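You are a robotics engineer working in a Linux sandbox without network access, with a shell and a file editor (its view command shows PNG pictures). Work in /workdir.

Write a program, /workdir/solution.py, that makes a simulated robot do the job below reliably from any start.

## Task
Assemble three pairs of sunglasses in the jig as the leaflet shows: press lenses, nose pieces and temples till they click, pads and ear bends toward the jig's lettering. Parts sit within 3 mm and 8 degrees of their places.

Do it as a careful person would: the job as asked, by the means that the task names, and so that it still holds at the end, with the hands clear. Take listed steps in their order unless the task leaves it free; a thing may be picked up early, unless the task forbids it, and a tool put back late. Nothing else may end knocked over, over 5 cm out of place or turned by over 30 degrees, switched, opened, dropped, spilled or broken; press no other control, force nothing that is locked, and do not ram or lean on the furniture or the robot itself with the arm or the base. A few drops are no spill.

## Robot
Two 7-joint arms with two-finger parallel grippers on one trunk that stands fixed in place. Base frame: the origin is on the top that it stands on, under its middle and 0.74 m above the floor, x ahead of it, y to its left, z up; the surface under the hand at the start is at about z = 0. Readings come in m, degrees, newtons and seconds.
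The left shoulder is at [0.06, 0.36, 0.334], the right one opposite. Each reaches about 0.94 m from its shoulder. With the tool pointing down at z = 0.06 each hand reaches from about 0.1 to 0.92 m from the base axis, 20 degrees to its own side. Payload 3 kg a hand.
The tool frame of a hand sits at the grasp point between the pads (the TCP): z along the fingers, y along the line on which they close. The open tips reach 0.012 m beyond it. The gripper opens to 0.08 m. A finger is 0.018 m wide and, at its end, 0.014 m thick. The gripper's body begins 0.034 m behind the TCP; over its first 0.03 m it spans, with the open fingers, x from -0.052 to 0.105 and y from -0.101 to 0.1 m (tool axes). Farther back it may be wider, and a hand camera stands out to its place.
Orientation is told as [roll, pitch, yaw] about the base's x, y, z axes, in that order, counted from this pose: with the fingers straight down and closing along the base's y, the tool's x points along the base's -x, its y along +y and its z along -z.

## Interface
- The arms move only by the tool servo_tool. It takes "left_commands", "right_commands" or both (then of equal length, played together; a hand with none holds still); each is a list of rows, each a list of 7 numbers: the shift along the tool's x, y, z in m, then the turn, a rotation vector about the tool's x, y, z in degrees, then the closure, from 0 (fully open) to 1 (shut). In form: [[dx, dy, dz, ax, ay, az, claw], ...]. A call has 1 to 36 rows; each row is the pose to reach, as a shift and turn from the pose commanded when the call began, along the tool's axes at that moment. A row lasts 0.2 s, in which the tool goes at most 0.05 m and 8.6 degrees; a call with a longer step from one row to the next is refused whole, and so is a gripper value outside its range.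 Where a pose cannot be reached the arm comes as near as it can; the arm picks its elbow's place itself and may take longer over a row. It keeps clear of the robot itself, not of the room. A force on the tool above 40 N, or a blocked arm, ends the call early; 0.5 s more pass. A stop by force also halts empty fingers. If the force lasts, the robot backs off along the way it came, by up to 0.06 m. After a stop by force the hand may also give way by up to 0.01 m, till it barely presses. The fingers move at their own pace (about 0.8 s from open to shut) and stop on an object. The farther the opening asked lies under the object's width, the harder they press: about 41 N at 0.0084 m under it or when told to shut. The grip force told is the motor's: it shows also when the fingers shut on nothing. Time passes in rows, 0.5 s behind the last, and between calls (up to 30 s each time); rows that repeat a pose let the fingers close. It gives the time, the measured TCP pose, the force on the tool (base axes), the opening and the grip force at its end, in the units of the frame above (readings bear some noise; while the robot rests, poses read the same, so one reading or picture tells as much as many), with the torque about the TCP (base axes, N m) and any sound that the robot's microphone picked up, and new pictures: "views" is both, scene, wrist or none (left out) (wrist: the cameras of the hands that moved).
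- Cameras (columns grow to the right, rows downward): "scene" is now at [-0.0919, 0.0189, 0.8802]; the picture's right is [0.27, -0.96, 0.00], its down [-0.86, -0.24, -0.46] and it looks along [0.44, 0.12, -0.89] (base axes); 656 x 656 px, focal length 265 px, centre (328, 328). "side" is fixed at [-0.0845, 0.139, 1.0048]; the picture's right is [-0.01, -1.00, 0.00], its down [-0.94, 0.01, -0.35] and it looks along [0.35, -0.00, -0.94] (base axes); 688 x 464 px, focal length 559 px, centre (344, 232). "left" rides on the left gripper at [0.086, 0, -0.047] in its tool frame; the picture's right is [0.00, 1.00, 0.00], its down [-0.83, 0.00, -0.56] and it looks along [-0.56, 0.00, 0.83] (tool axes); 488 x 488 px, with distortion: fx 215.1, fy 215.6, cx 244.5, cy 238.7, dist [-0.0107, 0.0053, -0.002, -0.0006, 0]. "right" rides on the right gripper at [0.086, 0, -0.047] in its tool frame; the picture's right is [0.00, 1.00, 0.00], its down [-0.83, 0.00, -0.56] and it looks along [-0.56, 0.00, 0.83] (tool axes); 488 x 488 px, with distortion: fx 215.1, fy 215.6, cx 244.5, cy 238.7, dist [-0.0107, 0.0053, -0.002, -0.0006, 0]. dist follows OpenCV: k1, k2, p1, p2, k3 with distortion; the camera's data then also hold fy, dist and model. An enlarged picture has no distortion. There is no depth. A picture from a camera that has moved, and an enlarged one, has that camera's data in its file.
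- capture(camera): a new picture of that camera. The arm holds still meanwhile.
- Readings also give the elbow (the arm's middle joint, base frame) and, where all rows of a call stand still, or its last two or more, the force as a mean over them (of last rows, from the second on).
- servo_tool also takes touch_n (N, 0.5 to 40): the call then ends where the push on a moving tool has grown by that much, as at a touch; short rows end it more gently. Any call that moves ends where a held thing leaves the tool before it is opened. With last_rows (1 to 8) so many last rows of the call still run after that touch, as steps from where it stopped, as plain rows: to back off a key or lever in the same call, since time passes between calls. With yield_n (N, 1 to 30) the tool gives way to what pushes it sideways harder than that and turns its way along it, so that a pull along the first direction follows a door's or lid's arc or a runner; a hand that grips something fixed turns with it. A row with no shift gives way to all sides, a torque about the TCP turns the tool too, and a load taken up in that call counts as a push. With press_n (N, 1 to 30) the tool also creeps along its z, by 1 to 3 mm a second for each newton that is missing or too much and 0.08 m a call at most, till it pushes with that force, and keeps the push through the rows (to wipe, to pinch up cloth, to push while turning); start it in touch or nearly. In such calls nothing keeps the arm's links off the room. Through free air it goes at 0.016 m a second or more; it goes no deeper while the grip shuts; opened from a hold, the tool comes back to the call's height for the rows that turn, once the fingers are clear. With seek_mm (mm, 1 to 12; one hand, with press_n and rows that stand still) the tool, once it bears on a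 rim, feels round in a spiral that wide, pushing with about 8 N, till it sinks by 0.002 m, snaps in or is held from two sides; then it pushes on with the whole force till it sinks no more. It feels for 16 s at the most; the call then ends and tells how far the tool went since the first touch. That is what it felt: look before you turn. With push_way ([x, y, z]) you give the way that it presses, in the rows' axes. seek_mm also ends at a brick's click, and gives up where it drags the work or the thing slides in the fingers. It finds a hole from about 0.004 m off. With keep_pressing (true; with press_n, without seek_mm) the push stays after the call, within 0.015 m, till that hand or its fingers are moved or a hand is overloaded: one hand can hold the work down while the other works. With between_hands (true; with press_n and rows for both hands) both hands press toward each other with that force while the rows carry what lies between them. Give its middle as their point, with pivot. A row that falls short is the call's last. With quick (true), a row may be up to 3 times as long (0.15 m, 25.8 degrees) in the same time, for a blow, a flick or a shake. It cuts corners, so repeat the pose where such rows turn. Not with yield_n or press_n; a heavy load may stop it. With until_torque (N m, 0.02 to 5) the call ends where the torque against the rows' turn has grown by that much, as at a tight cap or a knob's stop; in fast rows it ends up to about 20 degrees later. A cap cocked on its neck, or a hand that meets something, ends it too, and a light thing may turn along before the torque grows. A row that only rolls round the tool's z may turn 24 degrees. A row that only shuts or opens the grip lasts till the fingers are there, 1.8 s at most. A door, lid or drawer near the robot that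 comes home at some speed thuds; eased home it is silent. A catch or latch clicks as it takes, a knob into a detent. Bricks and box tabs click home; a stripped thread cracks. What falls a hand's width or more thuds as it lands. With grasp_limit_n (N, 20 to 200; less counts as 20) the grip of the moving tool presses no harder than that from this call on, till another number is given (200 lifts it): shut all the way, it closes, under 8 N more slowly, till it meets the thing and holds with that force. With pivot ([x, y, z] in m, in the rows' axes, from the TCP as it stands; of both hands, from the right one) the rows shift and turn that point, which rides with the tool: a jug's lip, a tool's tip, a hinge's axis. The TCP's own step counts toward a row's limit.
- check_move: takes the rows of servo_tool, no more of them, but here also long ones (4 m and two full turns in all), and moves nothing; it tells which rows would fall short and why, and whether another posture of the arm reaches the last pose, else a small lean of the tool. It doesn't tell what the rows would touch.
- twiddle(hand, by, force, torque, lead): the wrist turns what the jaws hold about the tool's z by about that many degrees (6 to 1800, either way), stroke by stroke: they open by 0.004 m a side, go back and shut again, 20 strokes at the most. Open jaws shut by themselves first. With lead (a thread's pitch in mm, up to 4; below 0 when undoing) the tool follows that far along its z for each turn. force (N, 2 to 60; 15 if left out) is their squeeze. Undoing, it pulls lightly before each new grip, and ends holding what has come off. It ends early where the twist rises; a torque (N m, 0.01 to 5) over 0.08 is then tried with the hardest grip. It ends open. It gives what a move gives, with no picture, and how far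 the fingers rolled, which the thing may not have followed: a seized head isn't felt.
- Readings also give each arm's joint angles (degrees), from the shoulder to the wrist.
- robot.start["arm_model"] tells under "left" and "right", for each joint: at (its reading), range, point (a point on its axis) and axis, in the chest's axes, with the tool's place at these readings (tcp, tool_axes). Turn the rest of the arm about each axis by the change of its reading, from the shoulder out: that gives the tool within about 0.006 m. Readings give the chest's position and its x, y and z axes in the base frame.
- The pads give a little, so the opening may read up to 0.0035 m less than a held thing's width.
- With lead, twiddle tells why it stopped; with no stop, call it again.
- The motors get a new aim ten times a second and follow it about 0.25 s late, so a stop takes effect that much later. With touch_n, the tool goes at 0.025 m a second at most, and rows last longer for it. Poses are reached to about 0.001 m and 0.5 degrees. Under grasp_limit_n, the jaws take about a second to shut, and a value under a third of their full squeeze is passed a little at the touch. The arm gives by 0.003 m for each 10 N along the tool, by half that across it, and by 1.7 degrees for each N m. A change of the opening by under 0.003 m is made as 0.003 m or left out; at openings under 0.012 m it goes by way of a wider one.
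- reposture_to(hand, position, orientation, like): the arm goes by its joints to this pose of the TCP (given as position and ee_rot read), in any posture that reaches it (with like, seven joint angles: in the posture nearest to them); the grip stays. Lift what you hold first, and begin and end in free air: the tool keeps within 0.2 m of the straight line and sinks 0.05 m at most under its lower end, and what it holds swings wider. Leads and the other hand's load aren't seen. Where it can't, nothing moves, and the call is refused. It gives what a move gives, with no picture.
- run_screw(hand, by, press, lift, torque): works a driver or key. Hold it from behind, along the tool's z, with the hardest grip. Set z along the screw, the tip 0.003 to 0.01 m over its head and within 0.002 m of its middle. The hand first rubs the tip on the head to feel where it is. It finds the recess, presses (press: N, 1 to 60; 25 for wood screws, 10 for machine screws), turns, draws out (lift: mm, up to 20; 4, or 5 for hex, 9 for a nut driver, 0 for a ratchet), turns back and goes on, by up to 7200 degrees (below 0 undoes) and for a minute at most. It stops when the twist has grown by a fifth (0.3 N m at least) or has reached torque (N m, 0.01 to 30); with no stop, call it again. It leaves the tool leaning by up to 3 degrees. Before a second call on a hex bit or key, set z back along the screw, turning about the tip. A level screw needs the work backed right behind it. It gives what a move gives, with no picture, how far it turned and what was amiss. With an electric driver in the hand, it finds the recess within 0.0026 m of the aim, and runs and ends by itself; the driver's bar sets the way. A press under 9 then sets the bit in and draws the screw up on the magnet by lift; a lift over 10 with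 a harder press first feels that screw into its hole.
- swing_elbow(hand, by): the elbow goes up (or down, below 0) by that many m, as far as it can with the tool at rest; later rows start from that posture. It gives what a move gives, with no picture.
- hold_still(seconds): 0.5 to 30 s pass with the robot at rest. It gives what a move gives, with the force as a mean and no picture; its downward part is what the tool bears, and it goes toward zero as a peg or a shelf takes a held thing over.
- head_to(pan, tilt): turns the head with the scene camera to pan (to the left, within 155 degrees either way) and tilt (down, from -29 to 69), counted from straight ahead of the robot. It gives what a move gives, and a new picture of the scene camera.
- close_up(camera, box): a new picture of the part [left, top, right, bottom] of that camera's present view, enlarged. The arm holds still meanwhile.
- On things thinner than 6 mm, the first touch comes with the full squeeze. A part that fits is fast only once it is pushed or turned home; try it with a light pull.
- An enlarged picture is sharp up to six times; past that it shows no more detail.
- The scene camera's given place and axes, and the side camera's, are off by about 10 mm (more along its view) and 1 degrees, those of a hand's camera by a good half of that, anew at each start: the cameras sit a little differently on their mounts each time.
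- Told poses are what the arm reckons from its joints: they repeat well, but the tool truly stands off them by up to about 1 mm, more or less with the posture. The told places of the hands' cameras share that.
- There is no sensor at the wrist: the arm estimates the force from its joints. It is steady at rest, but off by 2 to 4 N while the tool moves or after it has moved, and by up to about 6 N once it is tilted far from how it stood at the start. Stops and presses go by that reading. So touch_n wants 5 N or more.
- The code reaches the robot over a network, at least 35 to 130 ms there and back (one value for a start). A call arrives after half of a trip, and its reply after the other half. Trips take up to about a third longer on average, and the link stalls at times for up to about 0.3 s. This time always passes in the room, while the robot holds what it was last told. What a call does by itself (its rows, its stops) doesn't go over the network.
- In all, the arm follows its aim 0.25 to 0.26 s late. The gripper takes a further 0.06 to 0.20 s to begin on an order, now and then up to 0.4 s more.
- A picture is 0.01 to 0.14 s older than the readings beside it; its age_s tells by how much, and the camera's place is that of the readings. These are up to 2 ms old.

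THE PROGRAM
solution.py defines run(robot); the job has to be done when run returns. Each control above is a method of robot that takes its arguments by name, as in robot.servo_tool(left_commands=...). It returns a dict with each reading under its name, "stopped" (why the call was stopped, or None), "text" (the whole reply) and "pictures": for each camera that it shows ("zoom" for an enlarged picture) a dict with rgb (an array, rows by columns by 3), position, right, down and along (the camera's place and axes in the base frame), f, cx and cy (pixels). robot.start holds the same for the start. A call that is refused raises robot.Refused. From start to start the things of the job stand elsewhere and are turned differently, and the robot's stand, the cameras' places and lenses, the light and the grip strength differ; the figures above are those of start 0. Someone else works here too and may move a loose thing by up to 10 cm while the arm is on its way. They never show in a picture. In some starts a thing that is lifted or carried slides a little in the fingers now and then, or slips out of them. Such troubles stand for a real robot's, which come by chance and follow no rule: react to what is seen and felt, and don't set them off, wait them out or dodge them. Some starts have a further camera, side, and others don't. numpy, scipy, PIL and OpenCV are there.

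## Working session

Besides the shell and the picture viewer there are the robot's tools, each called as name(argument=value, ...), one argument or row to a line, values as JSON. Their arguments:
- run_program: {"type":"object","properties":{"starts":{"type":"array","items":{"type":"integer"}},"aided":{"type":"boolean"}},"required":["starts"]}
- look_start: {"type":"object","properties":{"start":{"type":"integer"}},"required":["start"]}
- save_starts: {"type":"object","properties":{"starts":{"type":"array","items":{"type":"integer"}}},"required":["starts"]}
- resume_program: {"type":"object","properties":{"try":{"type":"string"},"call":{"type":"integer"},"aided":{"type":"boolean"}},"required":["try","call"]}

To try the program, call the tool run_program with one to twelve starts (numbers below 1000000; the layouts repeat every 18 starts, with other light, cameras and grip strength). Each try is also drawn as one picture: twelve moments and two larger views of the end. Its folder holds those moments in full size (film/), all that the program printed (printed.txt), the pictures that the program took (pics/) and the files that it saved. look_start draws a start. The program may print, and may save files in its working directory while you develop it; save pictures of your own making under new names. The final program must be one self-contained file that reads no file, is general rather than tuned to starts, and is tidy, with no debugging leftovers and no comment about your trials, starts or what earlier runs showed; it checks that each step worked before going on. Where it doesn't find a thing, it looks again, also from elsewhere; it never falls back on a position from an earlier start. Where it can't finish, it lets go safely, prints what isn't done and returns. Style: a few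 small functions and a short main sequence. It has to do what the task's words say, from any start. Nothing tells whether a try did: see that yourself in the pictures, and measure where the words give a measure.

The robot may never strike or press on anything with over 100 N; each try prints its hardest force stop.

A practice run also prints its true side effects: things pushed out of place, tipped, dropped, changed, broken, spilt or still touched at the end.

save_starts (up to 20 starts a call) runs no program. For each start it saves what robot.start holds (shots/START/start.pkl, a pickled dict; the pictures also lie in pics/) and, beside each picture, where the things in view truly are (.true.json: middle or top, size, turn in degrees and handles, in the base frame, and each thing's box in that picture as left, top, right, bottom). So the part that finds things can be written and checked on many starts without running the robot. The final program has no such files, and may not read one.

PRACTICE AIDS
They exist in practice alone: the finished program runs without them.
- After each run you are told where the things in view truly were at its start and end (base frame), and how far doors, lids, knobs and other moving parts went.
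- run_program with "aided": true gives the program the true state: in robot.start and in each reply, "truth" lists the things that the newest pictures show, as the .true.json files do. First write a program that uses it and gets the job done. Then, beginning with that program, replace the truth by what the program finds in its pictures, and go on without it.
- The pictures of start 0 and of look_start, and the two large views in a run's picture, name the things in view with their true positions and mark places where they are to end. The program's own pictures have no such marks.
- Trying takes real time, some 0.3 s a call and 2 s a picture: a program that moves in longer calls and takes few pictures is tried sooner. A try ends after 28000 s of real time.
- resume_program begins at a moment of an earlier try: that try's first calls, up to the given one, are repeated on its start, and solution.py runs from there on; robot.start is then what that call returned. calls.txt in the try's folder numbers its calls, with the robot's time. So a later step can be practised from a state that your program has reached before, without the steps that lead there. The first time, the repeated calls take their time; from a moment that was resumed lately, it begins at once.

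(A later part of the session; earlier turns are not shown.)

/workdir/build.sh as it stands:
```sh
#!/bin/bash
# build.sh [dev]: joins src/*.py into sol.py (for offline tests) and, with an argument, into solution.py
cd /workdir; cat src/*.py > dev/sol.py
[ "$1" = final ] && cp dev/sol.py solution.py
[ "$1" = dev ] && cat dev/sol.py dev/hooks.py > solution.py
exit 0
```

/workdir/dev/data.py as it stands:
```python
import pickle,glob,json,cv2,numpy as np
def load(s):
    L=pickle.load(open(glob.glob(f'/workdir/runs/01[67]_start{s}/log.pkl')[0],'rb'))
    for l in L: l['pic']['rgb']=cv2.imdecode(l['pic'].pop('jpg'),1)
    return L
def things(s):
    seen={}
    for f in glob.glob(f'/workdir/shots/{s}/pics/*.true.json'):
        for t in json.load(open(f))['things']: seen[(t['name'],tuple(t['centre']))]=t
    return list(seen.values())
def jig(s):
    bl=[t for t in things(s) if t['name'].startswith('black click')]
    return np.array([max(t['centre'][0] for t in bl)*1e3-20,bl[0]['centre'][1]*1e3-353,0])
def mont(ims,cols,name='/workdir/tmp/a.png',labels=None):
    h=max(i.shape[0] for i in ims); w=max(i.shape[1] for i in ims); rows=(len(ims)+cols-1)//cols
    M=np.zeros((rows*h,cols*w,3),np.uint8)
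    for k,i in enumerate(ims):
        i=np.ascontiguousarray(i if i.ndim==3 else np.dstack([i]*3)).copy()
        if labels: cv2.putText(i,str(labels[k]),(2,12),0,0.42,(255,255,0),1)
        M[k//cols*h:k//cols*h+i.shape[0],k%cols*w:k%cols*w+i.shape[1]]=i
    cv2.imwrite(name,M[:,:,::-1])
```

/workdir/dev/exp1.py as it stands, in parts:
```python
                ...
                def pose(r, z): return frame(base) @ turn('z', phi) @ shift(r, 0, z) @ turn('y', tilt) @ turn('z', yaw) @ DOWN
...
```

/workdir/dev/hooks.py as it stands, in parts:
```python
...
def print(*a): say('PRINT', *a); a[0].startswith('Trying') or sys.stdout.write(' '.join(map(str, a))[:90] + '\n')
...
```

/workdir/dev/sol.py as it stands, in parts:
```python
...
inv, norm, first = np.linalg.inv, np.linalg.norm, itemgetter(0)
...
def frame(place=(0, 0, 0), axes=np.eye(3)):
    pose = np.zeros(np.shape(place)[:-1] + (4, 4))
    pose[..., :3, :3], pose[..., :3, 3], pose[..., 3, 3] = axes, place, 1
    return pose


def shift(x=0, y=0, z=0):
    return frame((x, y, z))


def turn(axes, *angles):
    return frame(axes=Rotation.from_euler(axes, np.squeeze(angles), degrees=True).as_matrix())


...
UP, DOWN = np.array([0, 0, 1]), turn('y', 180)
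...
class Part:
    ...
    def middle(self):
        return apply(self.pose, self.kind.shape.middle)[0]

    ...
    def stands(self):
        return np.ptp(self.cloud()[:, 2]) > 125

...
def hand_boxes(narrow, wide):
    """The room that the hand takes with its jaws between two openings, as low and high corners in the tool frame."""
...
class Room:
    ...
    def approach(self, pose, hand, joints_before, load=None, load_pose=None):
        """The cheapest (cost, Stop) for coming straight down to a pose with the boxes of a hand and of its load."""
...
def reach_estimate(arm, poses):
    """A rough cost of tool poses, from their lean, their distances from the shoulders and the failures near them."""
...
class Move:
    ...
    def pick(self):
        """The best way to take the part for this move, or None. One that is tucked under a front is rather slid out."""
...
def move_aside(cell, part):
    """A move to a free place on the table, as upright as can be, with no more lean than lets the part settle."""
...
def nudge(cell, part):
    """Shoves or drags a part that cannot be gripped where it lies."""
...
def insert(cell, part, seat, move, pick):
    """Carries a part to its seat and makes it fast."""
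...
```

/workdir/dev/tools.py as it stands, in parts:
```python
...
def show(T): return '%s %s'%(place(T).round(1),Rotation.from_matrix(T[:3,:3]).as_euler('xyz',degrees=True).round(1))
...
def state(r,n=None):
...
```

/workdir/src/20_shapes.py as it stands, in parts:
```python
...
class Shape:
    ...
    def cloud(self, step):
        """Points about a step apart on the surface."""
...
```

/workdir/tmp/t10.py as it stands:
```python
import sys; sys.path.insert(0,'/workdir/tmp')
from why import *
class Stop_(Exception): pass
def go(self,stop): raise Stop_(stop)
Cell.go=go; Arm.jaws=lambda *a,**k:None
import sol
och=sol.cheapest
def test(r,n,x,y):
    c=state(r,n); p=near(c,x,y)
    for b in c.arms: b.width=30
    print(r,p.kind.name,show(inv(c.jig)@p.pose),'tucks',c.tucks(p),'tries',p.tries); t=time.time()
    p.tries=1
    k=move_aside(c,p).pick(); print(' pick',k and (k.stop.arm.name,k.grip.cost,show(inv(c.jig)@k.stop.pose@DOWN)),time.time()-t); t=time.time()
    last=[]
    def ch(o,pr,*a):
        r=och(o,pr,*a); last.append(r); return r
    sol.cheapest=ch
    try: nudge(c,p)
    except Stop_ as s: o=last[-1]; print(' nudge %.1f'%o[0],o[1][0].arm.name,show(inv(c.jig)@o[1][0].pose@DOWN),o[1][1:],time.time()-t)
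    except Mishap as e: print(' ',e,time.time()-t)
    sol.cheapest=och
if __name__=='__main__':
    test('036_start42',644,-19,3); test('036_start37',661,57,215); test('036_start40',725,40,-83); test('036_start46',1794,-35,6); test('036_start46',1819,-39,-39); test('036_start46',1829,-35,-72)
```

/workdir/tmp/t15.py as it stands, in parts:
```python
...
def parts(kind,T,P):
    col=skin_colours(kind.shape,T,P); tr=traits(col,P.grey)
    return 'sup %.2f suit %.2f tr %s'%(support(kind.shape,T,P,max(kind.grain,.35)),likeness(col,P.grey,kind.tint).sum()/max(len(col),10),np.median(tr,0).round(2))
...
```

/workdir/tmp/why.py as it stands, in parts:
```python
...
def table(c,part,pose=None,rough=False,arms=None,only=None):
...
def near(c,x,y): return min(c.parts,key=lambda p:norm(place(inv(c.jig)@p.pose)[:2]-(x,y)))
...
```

View /workdir/runs/043_start114/film.png

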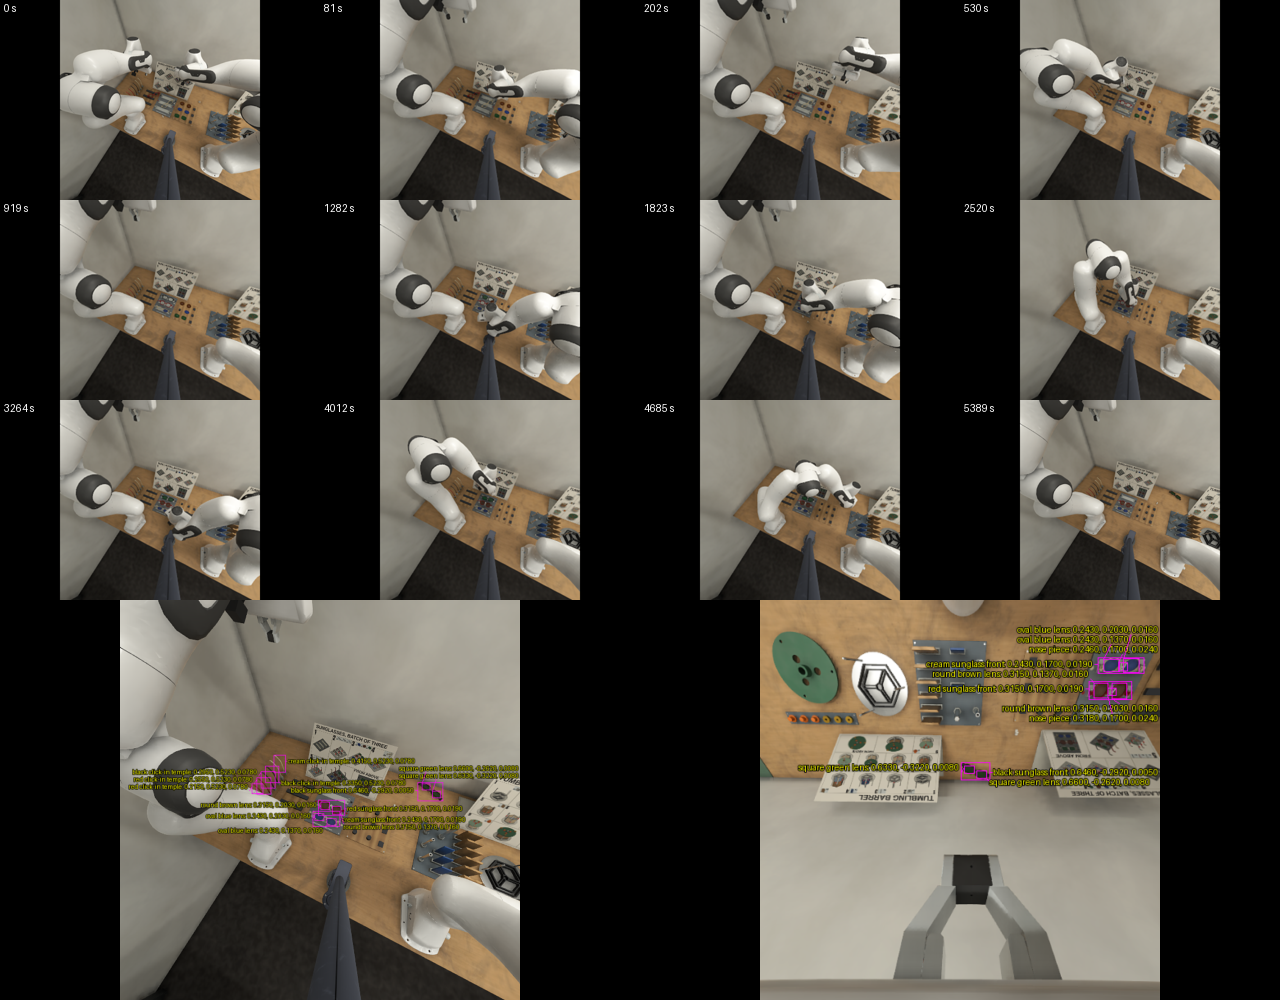

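```bash
cd /workdir; ls runs/043_start114/pics | grep zoom.png | wc -l; ls runs/043_start114/pics | grep zoom.png | sort -n | tail -5; cat runs/043_start114/pics/008_zoom.json; sed -n '1,5p' runs/043_start114/calls.txt; cat dev/tools.py | head -80
```

```text
640
2792_zoom.png
2797_zoom.png
2799_zoom.png
2801_zoom.png
2803_zoom.png
1 4.8 s servo_tool
2 10.7 s servo_tool
3 12.2 s reposture_to
4 13.6 s reposture_to
5 16.3 s reposture_to
import sys; sys.path.insert(0,'/workdir/dev')
import pickle,time,glob,numpy as np,cv2
import sol; from sol import *
import data; from data import mont
np.set_printoptions(suppress=True,linewidth=170,precision=2)
def told(p): 
    u,_,vt=np.linalg.svd(np.array([p['right'],p['down'],p['along']]).T); return frame(np.array(p['position'])*1e3,u@vt)
def pic(l,e=np.eye(4)):
    p=l['pic']; return Picture(p['rgb'],told(p)@e,p['f'],np.array([p['cx'],p['cy']])-.5)
def draw(P,items,sc=1,count=1500):
    im=cv2.resize(P.image,None,fx=sc,fy=sc,interpolation=cv2.INTER_CUBIC if sc>=1 else cv2.INTER_AREA)
    for it in items:
        shape,pose=it[:2]; col=it[2] if len(it)>2 else (0,255,255)
        pts,_=seen_outline(shape,pose,P,count); q=np.round((P.project(apply(pose,pts))+.5)*sc-.5).astype(int)
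        im[q[:,1],q[:,0]]=col
    return im
def show(T): return '%s %s'%(place(T).round(1),Rotation.from_matrix(T[:3,:3]).as_euler('xyz',degrees=True).round(1))
def stations(s,D=None):
    M=pickle.load(open('/workdir/tmp/M.pkl','rb')); D=D or data.load(s); out=[]
    for dy in(-330,-110,110,330):
        ls=[l for l in D if l['tag']==f'tile{dy}']
        if ls:
            P=stitch([pic(l,M[s,ls[0]['hand']][0]) for l in ls]); P.tool=ls[0]['T']; out.append(P)
    return out
def ortho(P,x0,x1,y0,y1,z,res,o=(0,0),step=20):
    gx=np.arange(x1,x0,-res)-res/2; gy=np.arange(y1,y0,-res)-res/2
    X=np.stack([*np.meshgrid(gx+o[0],gy+o[1],indexing='ij'),np.full((len(gx),len(gy)),z)],-1)
    im=cv2.remap(P.image,P.project(X).astype(np.float32),None,cv2.INTER_LINEAR); ov=im.copy()
    if not step: return im
    for x in range(int(np.ceil(x0/step))*step,int(x1)+1,step): t=int((x1-x)/res); cv2.line(ov,(0,t),(9999,t),(0,255,255)); cv2.putText(im,str(x),(0,t-1),0,.35,(255,255,255))
    for y in range(int(np.ceil(y0/step))*step,int(y1)+1,step): t=int((y1-y)/res); cv2.line(ov,(t,0),(t,9999),(0,255,255)); cv2.putText(im,str(y),(t+1,10),0,.35,(255,255,255))
    return cv2.addWeighted(im,.8,ov,.2,0)
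def stitch(tiles):
    """One picture from enlarged parts of the same view."""
    focal = tiles[0].focal
    boxes = [(-.5 - tile.centre, np.array(tile.image.shape[1::-1]) - .5 - tile.centre) for tile in tiles]
    corners = np.array([np.array(pair) * focal / tile.focal for pair, tile in zip(boxes, tiles)])
    centre, size = -corners[:, 0].min(0) - .5, np.ptp(corners, axis=(0, 1)).round().astype(int)
    image = np.zeros((size[1], size[0], 3), np.uint8)
    for tile in tiles:
        scale = focal / tile.focal
        mapping = np.c_[np.eye(2) * scale, centre - tile.centre * scale]
        cv2.warpAffine(tile.image, mapping, tuple(size), image, borderMode=cv2.BORDER_TRANSPARENT)
    return Picture(image, tiles[0].camera, focal, centre, tiles[0].grey, tiles[0].blockers)



# ---- replay of logged runs
class _Rob:
    def __init__(s,start): s.start=start
def rundir(r): return glob.glob(f'/workdir/runs/{r}*')[0] if '/' not in r else r
def state(r,n=None):
    d=rundir(r); ns=sorted(int(f.split('/')[-1][:-4]) for f in glob.glob(d+'/s/*.pkl')); n=max(k for k in ns if n is None or k<=n)
    S=pickle.load(open(f'{d}/s/{n}.pkl','rb')); c=Cell(_Rob(pickle.load(open(d+'/start.pkl','rb')))); c.leaflet=S.get('leaflet',shift(160)); c.set_jig(S['jig'])
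    c.arm=next((a for a in c.arms if a.name==S['arm']),None)
    for a,(a.mount,a.grey,a.claw,a.aim,a.joints) in zip(c.arms,S['arms']): a.pose=a.aim
    for name,pose,m,seat,tries in S['parts']:
        p=Part(KIND[name],pose,m); p.tries=tries; c.parts.append(p)
        p.seat=seat and next(s for step in STEPS for s in step if s.kind is p.kind and (s.colour,s.place[1])==(seat[0],seat[1][1]))
    return c
KIND={k.name:k for k in KINDS}
def lpic(r,i):
    D=pickle.load(open(f'{rundir(r)}/p/{i}.pkl','rb')); bl=[]
    for t,T in D['blockers']: s=Shape.__new__(Shape); s.triangles=t; bl.append((s,T))
    P=Picture(np.ascontiguousarray(cv2.imdecode(D['png'],1)[:,:,::-1]),D['camera'],D['focal'],D['centre'],D['grey'],bl); P.tool=D['tool']; P.hand=D['hand']; P.truth=D['truth']; P.id=i; return P
def stream(f):
    out=[]
    try:
        with open(f,'rb') as h:
            while True: out.append(pickle.load(h))
    except (EOFError,FileNotFoundError): return out
def annotated(r,i,sc=1):
    P=lpic(r,i); d=rundir(r); items=[]
    for name,ids,g,T,a in stream(d+'/fits.pkl'):
        if i in ids and (name in KIND or name=='JIG'): items.append((KIND[name].shape if name in KIND else JIG,T))
    S=[(KIND[name].shape,f[0][1]) for name,ids,f in stream(d+'/sight.pkl') if i in ids and f and f[0][0]>.1]
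    if any(i in ids for _,ids,_ in stream(d+'/sight.pkl')): items=S
    return draw(P,items,sc,300)cat: runs/043_start114/pics/008_zoom.json: No such file or directory
```

```bash
cd /workdir; ls runs/043_start114/pics | head -20; f=$(ls runs/043_start114/pics/*zoom.json | head -1); cat $f; grep -c close_up runs/043_start114/calls.txt; cat dev/data.py | grep -n "def mont" -A14
```

```text
000_left.json
000_left.png
000_right.json
000_right.png
000_scene.json
000_scene.png
000_side.json
000_side.png
009_zoom.json
009_zoom.png
012_zoom.json
012_zoom.png
019_zoom.json
019_zoom.png
022_zoom.json
022_zoom.png
026_zoom.json
026_zoom.png
030_zoom.json
030_zoom.png
{"position": [0.4278, 0.1009, 0.5605], "right": [0.0017, 1.0, -0.0009], "down": [1.0, -0.0017, 0.0038], "along": [0.0038, -0.0009, -1.0], "f": 214.1, "cx": 243.9, "cy": 237.0, "age_s": 0.049}640
14:def mont(ims,cols,name='/workdir/tmp/a.png',labels=None):
15-    h=max(i.shape[0] for i in ims); w=max(i.shape[1] for i in ims); rows=(len(ims)+cols-1)//cols
16-    M=np.zeros((rows*h,cols*w,3),np.uint8)
17-    for k,i in enumerate(ims):
18-        i=np.ascontiguousarray(i if i.ndim==3 else np.dstack([i]*3)).copy()
19-        if labels: cv2.putText(i,str(labels[k]),(2,12),0,0.42,(255,255,0),1)
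20-        M[k//cols*h:k//cols*h+i.shape[0],k%cols*w:k%cols*w+i.shape[1]]=i
21-    cv2.imwrite(name,M[:,:,::-1])
```

```bash
cd /workdir; cat > tmp/z.py <<'E'
import sys; sys.path.insert(0,'/workdir/dev')
import glob,json,cv2,numpy as np
from data import mont
def zooms(r):
    d=glob.glob(f'/workdir/runs/{r}*')[0]
    fs=sorted(glob.glob(d+'/pics/*_zoom.png'),key=lambda f:int(f.split('/')[-1].split('_')[0]))
    calls=[l.split() for l in open(d+'/calls.txt') if 'close_up' in l]
    return [(int(c[0]),float(c[1]),f,json.load(open(f[:-3]+'json'))) for c,f in zip(calls,fs)]
def aim(j,z=.02):
    p=np.array(j['position']); d=np.array(j['along'])+(244-j['cx'])/j['f']*np.array(j['right'])+(244-j['cy'])/j['f']*np.array(j['down'])
    return ((p+d*(z-p[2])/d[2])*1e3)[:2].round().astype(int)
if __name__=='__main__':
    Z=zooms(sys.argv[1]); a,b=map(float,sys.argv[2:4]); step=int(sys.argv[4]) if len(sys.argv)>4 else 1; size=int(sys.argv[5]) if len(sys.argv)>5 else 200
    S=[z for z in Z if a<=z[1]<=b][::step][:(1400//size)*6]
    mont([cv2.resize(cv2.imread(f)[:,:,::-1],(size,size),interpolation=cv2.INTER_AREA) for _,_,f,_ in S],1400//size,labels=['%d %ds %s'%(n,t,aim(j)) for n,t,_,j in S]); print(len(S),S[-1][:2])
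E
python tmp/z.py 043_start114 3300 4900 5
```

```text
42 (2419, 4872.8)
```

View /workdir/tmp/a.png

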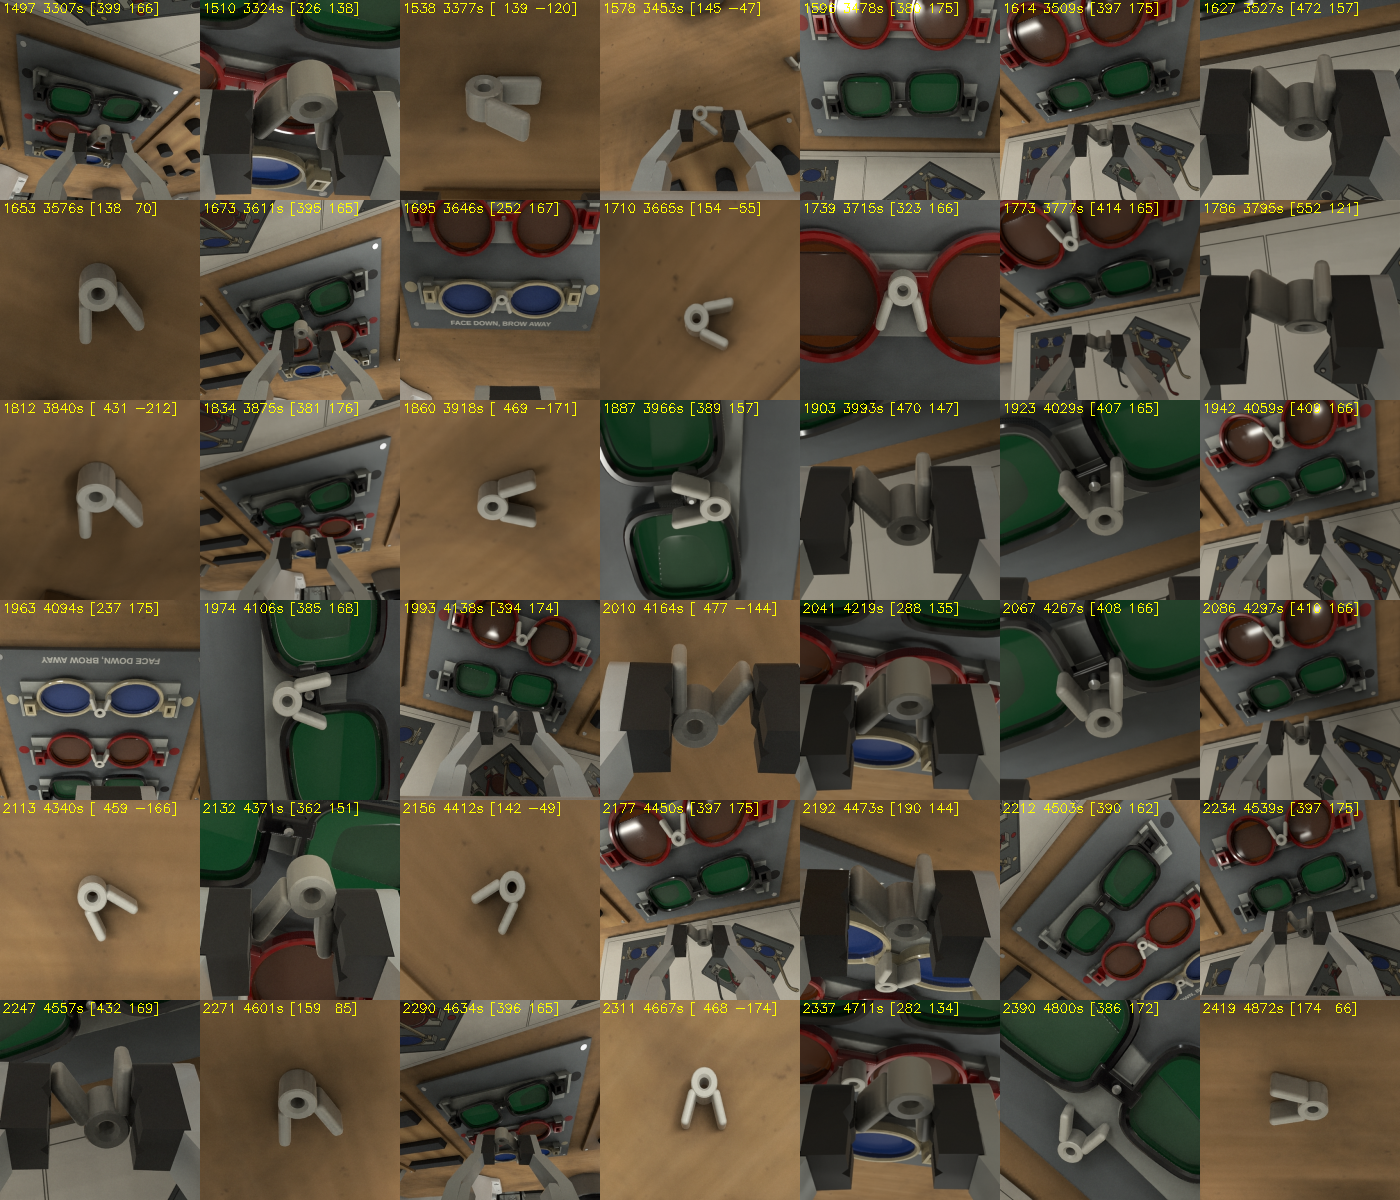

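```bash
cd /workdir; cat > tmp/z2.py <<'E'
import sys; sys.path.insert(0,'/workdir/tmp')
from z import *
Z=zooms(sys.argv[1]); P=np.array(eval(sys.argv[2]))/1e3; a,b=map(float,sys.argv[3:5]); step=int(sys.argv[5]); ims=[];lab=[]
for n,t,f,j in Z:
    if not a<=t<=b: continue
    R=np.array([j['right'],j['down'],j['along']]); im=cv2.imread(f)[:,:,::-1]
    gx,gy=np.meshgrid(np.arange(45,-45,-.5),np.arange(85,-85,-.5),indexing='ij')
    X=P+np.stack([gx,gy,0*gx],-1)/1e3; L=(X-j['position'])@R.T; uv=L[...,:2]/L[...,2:]*j['f']+(j['cx'],j['cy'])
    if ((uv>0)&(uv<488)).all(-1).mean()>.6 and (L[...,2]>0).all():
        ims.append(cv2.remap(im,uv.astype(np.float32),None,1)); lab.append('%d %ds'%(n,t))
ims,lab=ims[::step][:28],lab[::step][:28]; mont(ims,4,labels=lab); print(lab[-1],len(ims))
E
python tmp/z2.py 043_start114 "(387,170,18)" 1300 3700 2
```

```text
1729 3699s 28
```

View /workdir/tmp/a.png

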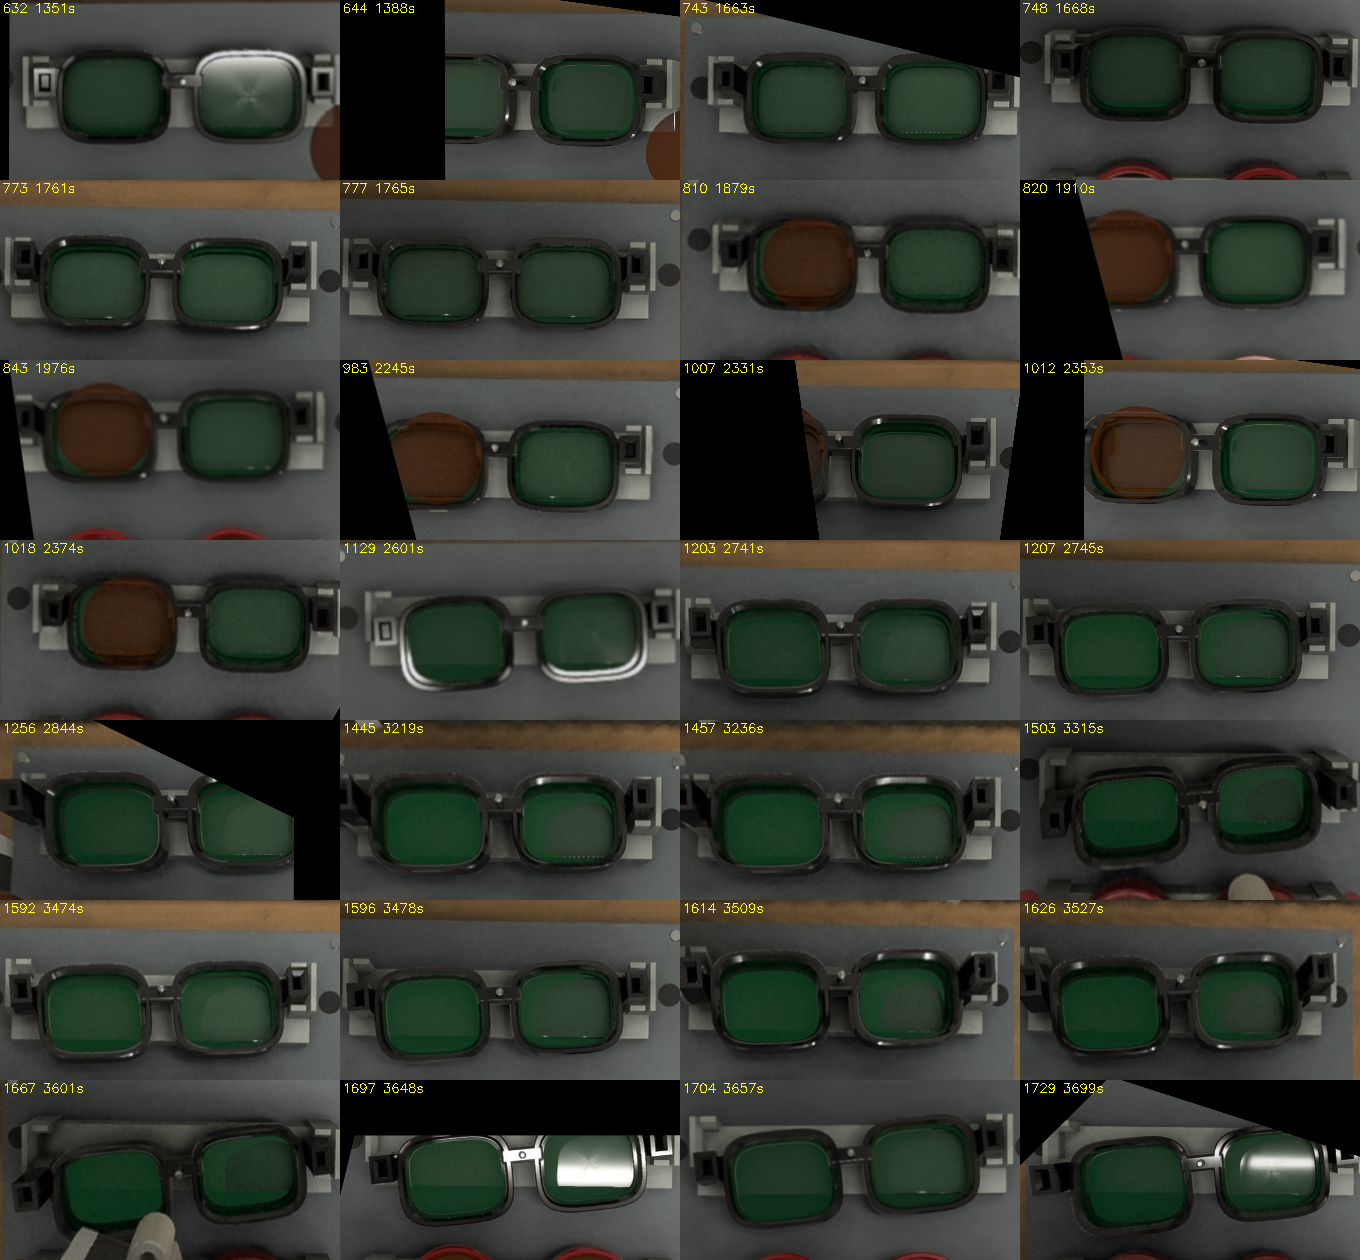

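```bash
cd /workdir; python tmp/z.py 043_start114 4780 5200 1
```

```text
42 (2569, 5158.1)
```

View /workdir/tmp/a.png

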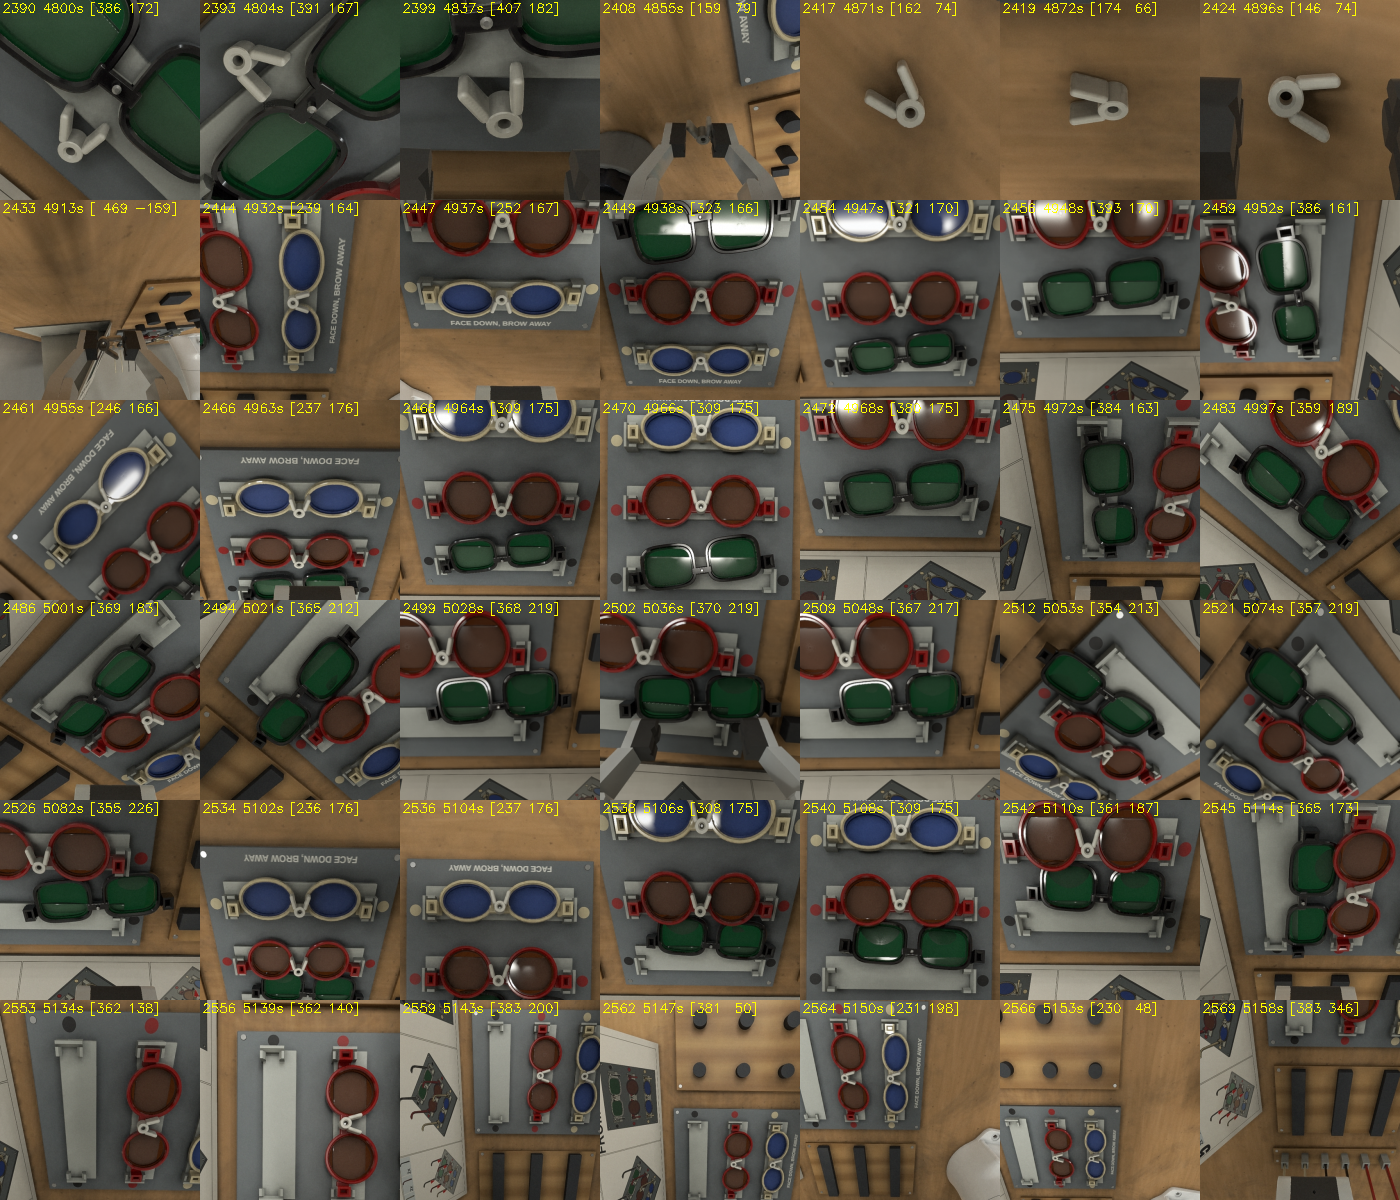

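```bash
cd /workdir; python tmp/z.py 043_start109 200 1500 2
```

```text
42 (410, 1074.7)
```

View /workdir/tmp/a.png

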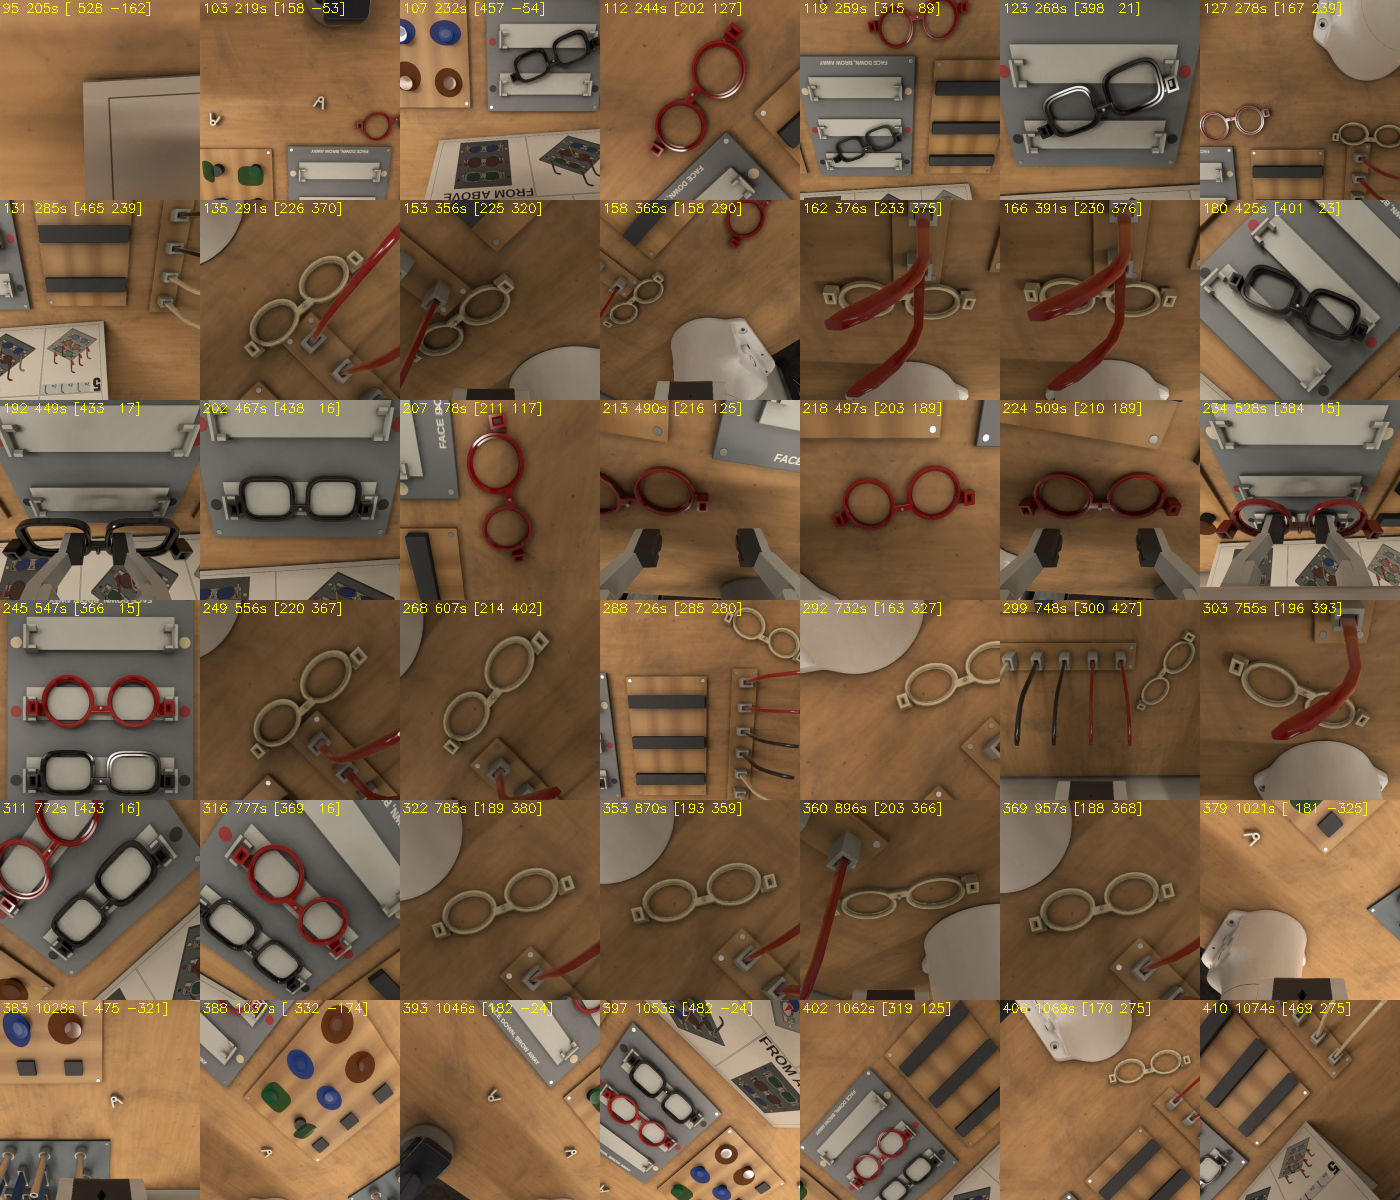

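```bash
cd /workdir; ls -d runs/*start{1,19,37,55,73,91,109} 2>/dev/null; for r in runs/*start73 runs/*start91; do echo $r; grep -n -A14 "WORK cream front" $r/log.txt | grep -v "   \. \|  fit\|   pic" | head -30; done; cat dev/ev.sh; sed -n 150,162p runs/043_start109/calls.txt
```

```text
runs/016_start1
runs/022_start19
runs/024_start19
runs/030_start37
runs/033_start37
runs/033_start55
runs/036_start37
runs/037_start37
runs/037_start73
runs/039_start91
runs/043_start109
runs/037_start73
187: 121   271  108 WORK cream front cream (-72, 0, 13)
196- 129   285  113   sight cream front [43, 44] 0.47 0.47 0.47 0.46 0.46 0.46 0.45 0.45 0.41 0.41 [-138.7  355.2    2.6][ 0.1 -6.6 -4.1] TRUE d[ 0.4  1.3 -0.1] tilt 10
197- 129   285  114  plan cream front None
198- 129   285  114  ASIDE cream front
199- 129   285  116  plan cream front None
200- 129   285  116  ASIDE NUDGE
--
211: 139   327  126 WORK cream front cream (-72, 0, 13)
212- 140   327  127    REFUSED reposture_to it found no way there; nothing moved {'position': array([0.2, 0.3, 0.2]), 'like': array([65.4, 36. , 12.5, 93.6, -9.4, 51.4, 51.5])}
219- 146   340  131   sight cream front [45, 46] 0.53 0.53 0.53 0.52 0.52 0.52 0.42 0.41 0.40 0.40 [-144.6  372.1    0.3][ -0.3  -0.5 -11.9] TRUE d[-0.7  1.2  0.6] tilt 0
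220- 146   340  133  plan cream front left cost 3.5 open 24 pick [-123.   436.1   18. ][   0.5   -0.3 -101.9]
runs/039_start91
202: 132   279  105 WORK cream front cream (-72, 0, 13)
209- 138   285  109   sight cream front [47, 48] 0.49 0.49 0.48 0.47 0.46 0.46 0.43 0.43 0.39 0.38 [-138.3  355.4    2.6][-0.3 -8.3 -3.8] TRUE d[ 1.1 -0.1  0.3] tilt 10
210- 138   285  110  plan cream front None
211- 138   285  110  ASIDE cream front
212- 138   285  112  plan cream front None
213- 138   285  112  ASIDE NUDGE
216- 141   302  118    REFUSED reposture_to it found no way there; nothing moved {'position': array([0.2, 0.3, 0.2]), 'like': array([64.3, 32.4, 12.3, 99.6, -8.7, 49. , 50.4])}
--
224: 148   322  118 WORK cream front cream (-72, 0, 13)
225- 149   322  118    REFUSED reposture_to it found no way there; nothing moved {'position': array([0.2, 0.3, 0.2]), 'like': array([ 61.9,  36.8,  16.8,  93. , -12.6,  52. ,  53.3])}
232- 155   335  122   sight cream front [49, 50] 0.52 0.52 0.52 0.52 0.51 0.50 0.46 0.45 0.41 0.40 [-141.4  377.3    2.8][-0.6 -7.7 -3.2] TRUE d[ 0.1 -1.2  0.5] tilt 8
233- 155   335  124  plan cream front None
234- 155   335  124  ASIDE cream front
235- 155   335  126  plan cream front None
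236- 155   335  126  ASIDE NUDGE
--
255: 173   403  152 WORK cream front cream (-72, 0, 13)
--
374: 260   584  193 WORK cream front cream (-72, 0, 13)
382- 267   599  198   sight cream front [67, 68] 0.50 0.49 0.49 0.49 0.49 0.48 0.45 0.45 0.40 0.40 [-151.2  372.4    0.7][-0.5 -0.3 -3.2] TRUE d[ 0.1 -0.1  1.5] tilt 0
383- 267   599  199  plan cream front left cost 3.5 open 24 pick [-139.6  439.    17.5][  0.3  -0.5 -93.2]
#!/bin/bash
# ev.sh RUN FROM TO: two-view sightings, plans and events, short
awk -v a=$2 -v b=$3 '$1+0>=a && $1+0<=b' /workdir/runs/$1/log.txt | grep -E "sight [a-z ]*\[[0-9]+,|plan|put|PRINT|GAP|NUDGE|RELAY|PRESSED|SEARCHED|side " | grep -v "plan .* None" | cut -c1-5,16- | sed 's/\( 0\.[0-9][0-9]\)\( 0\.[0-9][0-9]\)*/\1/; s/\.[0-9]\([] ]\)/\1/g; s/\.\([] ]\)/\1/g; s/  */ /g; s/\[ /[/g; s/nose piece/N/; s/TRUE d\[[^]]*\]//; s/PRINT Trying again: //; s/put .* goal/ goal/' | cut -c1-120
150 347.7 s reposture_to
151 349.1 s reposture_to
152 356.1 s servo_tool
153 356.2 s close_up
154 357.9 s reposture_to
155 358.0 s close_up
156 363.0 s servo_tool
157 364.9 s reposture_to
158 365.0 s close_up
159 374.0 s servo_tool
160 374.1 s close_up
161 376.6 s reposture_to
162 376.7 s close_up
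```

```bash
cd /workdir; ./build.sh dev >/dev/null; cat > tmp/t20.py <<'E'
import sys; sys.path.insert(0,'/workdir/tmp')
from t10 import *
import t10
def setup(x,y,yaw,z=0.3):
    c=state('039_start91',260); p=near(c,-145,370)
    p.pose=c.jig@shift(x,y,z)@turn('z',yaw); p.tries=1
    for b in c.arms: b.joints,b.pose,b.aim,b.width=b.parked,b.parking,b.parking,30
    return c,p
def plan(c,p):
    t=time.time(); k=move_aside(c,p).pick(); print(' pick',k and (k.stop.arm.name,k.grip.cost,show(inv(c.jig)@k.stop.pose@DOWN)),'%.1f'%(time.time()-t)); t=time.time()
    last=[]
    def ch(o,pr,*a):
        r=och(o,pr,*a); last.append(r); return r
    sol.cheapest=ch
    try: nudge(c,p)
    except Stop_ as s:
        o=last[-1]; print(' nudge %.1f'%o[0],o[1][0].arm.name,show(inv(c.jig)@o[1][0].pose@DOWN),o[1][1:],o[1][0].joints.round(),'%.1f'%(time.time()-t)); k=k or o[1][0]
    except Mishap as e: print(' ',e,time.time()-t)
    sol.cheapest=och
    return k
if __name__=='__main__':
    c,p=setup(-158,355,-44); print(show(c.jig)); s=plan(c,p); table(c,p,rough=True)
E
python tmp/t20.py; grep -c . runs/043_start109/calls.txt; sed -n 300,420p runs/043_start109/calls.txt | awk '{printf "%s:%s:%s ",$1,$2,substr($4,1,3)}'
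```

```text
[365.4  19.5   0.6] [0. 0. 0.]
 pick None 1.6
  a cream front cannot be moved from where it lies 12.74234127998352
left {'snug': 306, 'line': 2}
   best snug ('snug-3.8', 20, 4.5)
right {'snug': 306, 'line': 2}
   best snug ('snug-3.8', 20, 4.5)
1142
300:752.0:rep 301:752.1:clo 302:755.7:rep 303:755.8:clo 304:758.6:rep 305:760.6:rep 306:762.6:rep 307:764.6:rep 308:764.7:clo 309:770.5:rep 310:772.1:rep 311:772.2:clo 312:774.2:rep 313:776.0:rep 314:776.1:clo 315:777.4:rep 316:777.7:clo 317:779.4:rep 318:781.0:rep 319:781.1:clo 320:783.2:rep 321:784.9:rep 322:785.0:clo 323:786.1:rep 324:786.2:clo 325:806.1:rep 326:807.8:rep 327:811.0:rep 328:812.7:rep 329:814.4:rep 330:816.5:rep 331:818.3:rep 332:820.1:rep 333:821.5:rep 334:826.2:ser 335:835.4:rep 336:837.2:rep 337:839.2:rep 338:840.2:ser 339:842.3:ser 340:846.1:ser 341:848.7:ser 342:850.5:ser 343:853.3:rep 344:854.7:rep 345:856.2:rep 346:857.8:rep 347:859.2:rep 348:860.9:rep 349:862.6:rep 350:865.1:rep 351:867.7:rep 352:870.2:rep 353:870.3:clo 354:872.5:rep 355:874.5:rep 356:876.4:rep 357:876.6:clo 358:894.8:ser 359:895.9:rep 360:896.0:clo 361:898.7:rep 362:898.8:clo 363:918.7:rep 364:921.5:rep 365:953.0:ser 366:954.2:rep 367:956.0:rep 368:957.7:rep 369:957.8:clo 370:960.1:rep 371:962.8:rep 372:964.8:rep 373:964.9:clo 374:983.4:rep 375:985.1:rep 376:1016.5:ser 377:1019.2:rep 378:1021.0:rep 379:1021.1:clo 380:1024.5:rep 381:1024.6:clo 382:1028.0:rep 383:1028.1:clo 384:1032.0:rep 385:1033.4:rep 386:1033.5:clo 387:1037.3:rep 388:1037.4:clo 389:1040.5:rep 390:1040.6:clo 391:1044.5:rep 392:1046.2:rep 393:1046.3:clo 394:1049.7:rep 395:1049.8:clo 396:1053.1:rep 397:1053.2:clo 398:1057.2:rep 399:1059.2:rep 400:1059.3:clo 401:1062.3:rep 402:1062.5:clo 403:1065.2:rep 404:1065.3:clo 405:1069.2:rep 406:1069.3:clo 407:1071.8:rep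 408:1072.0:clo 409:1074.6:rep 410:1074.7:clo 411:1077.8:rep 412:1077.9:clo 413:1080.4:rep 414:1080.5:clo 415:1083.9:rep 416:1084.0:clo 417:1087.1:rep 418:1087.2:clo 419:1090.2:rep 420:1090.3:clo 
```

```bash
cd /workdir; cat > tmp/t21.py <<'E'
import sys; sys.path.insert(0,'/workdir/tmp')
from t20 import *
c,p=setup(-158,355,-44)
room=c.room(c.arms[0],p); im=np.full((700,700,3),255,np.uint8)
def px(q): return np.int32(np.c_[(550-q[:,1])*2,(400-q[:,0])*2])
for q in sorted(room.points[(room.points[:,2]<200)].tolist(),key=lambda q:q[2]):
    cv2.circle(im,tuple(map(int,px(np.array([q]))[0])),2,(0,int(200-q[2]),int(min(255,q[2]*2))),-1)
for q in px(p.cloud()): cv2.circle(im,tuple(map(int,q)),1,(200,120,0),-1)
hand=hand_boxes(0,0); R=np.random.default_rng(0)
for roll in (0,18):
  for arm in c.arms:
    rm=c.room(arm,p); ok=[]; n=0
    for _ in range(6000):
        q=p.cloud()[R.integers(len(p.cloud()))]; tilt=R.uniform(-55,55)
        T=frame(np.r_[q[:2],4])@turn('z',R.uniform(0,360))@turn('x',R.uniform(-roll,roll))@turn('y',tilt)@DOWN@shift(5.5*np.sign(tilt),0,-12)
        if reach_estimate(arm,T)<np.inf and (o:=rm.approach(T,hand,arm.joints)):
            ok.append(T); cv2.circle(im,tuple(map(int,px(q[None])[0])),3,(0,0,0) if roll else (255,0,255),-1)
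    print(roll,arm.name,len(ok),[show(T@DOWN) for T in ok[:4]])
cv2.imwrite('/workdir/tmp/a.png',im)
for k in range(3):
    t=min([q for q in c.parts if q.stands()],key=lambda q:norm(q.middle()-p.middle())); c.parts.remove(t); print('without',t.kind.name,t.middle()); plan(c,p)
E
python tmp/t21.py
```

```text
0 left 3 ['[236.8 421.1  16.6] [-0.  41.7 64.3]', '[243.4 425.1  16.8] [-0.  38.3 59.9]', '[235.9 425.3  16.9] [ 0.  37.  61.6]']
0 right 0 []
18 left 2 ['[237.4 420.3  16.7] [ 4.1 39.8 64. ]', '[256.9 428.6  16.6] [-15.9  35.5  50.7]']
18 right 0 []
without red temple [265.38 372.03  77.82]
 pick None 1.8
 nudge 29.4 right [-197.6  275.3   20.4] [ -0. -30. 120.] (array([ 4.34, 24.62,  0.  ]), 0) [ 48.  44.  33. 115.  10.   6. -61.] 11.1
without red temple [305.31 372.11  78.09]
 pick None 1.8
 nudge 22.4 left [-107.3  405.4   25.7] [-0.  0. -0.] (array([32.5 , 56.29,  0.  ]), 4) [ -35.   10.   25.  159.  160.  -12. -172.] 1.0
without black temple [345.09 372.2   77.93]
 pick None 1.9
 nudge 22.3 left [-107.3  405.4   25.7] [-0.  0. -0.] (array([32.5 , 56.29,  0.  ]), 4) [ -35.   10.   25.  159.  160.  -12. -172.] 0.8
```

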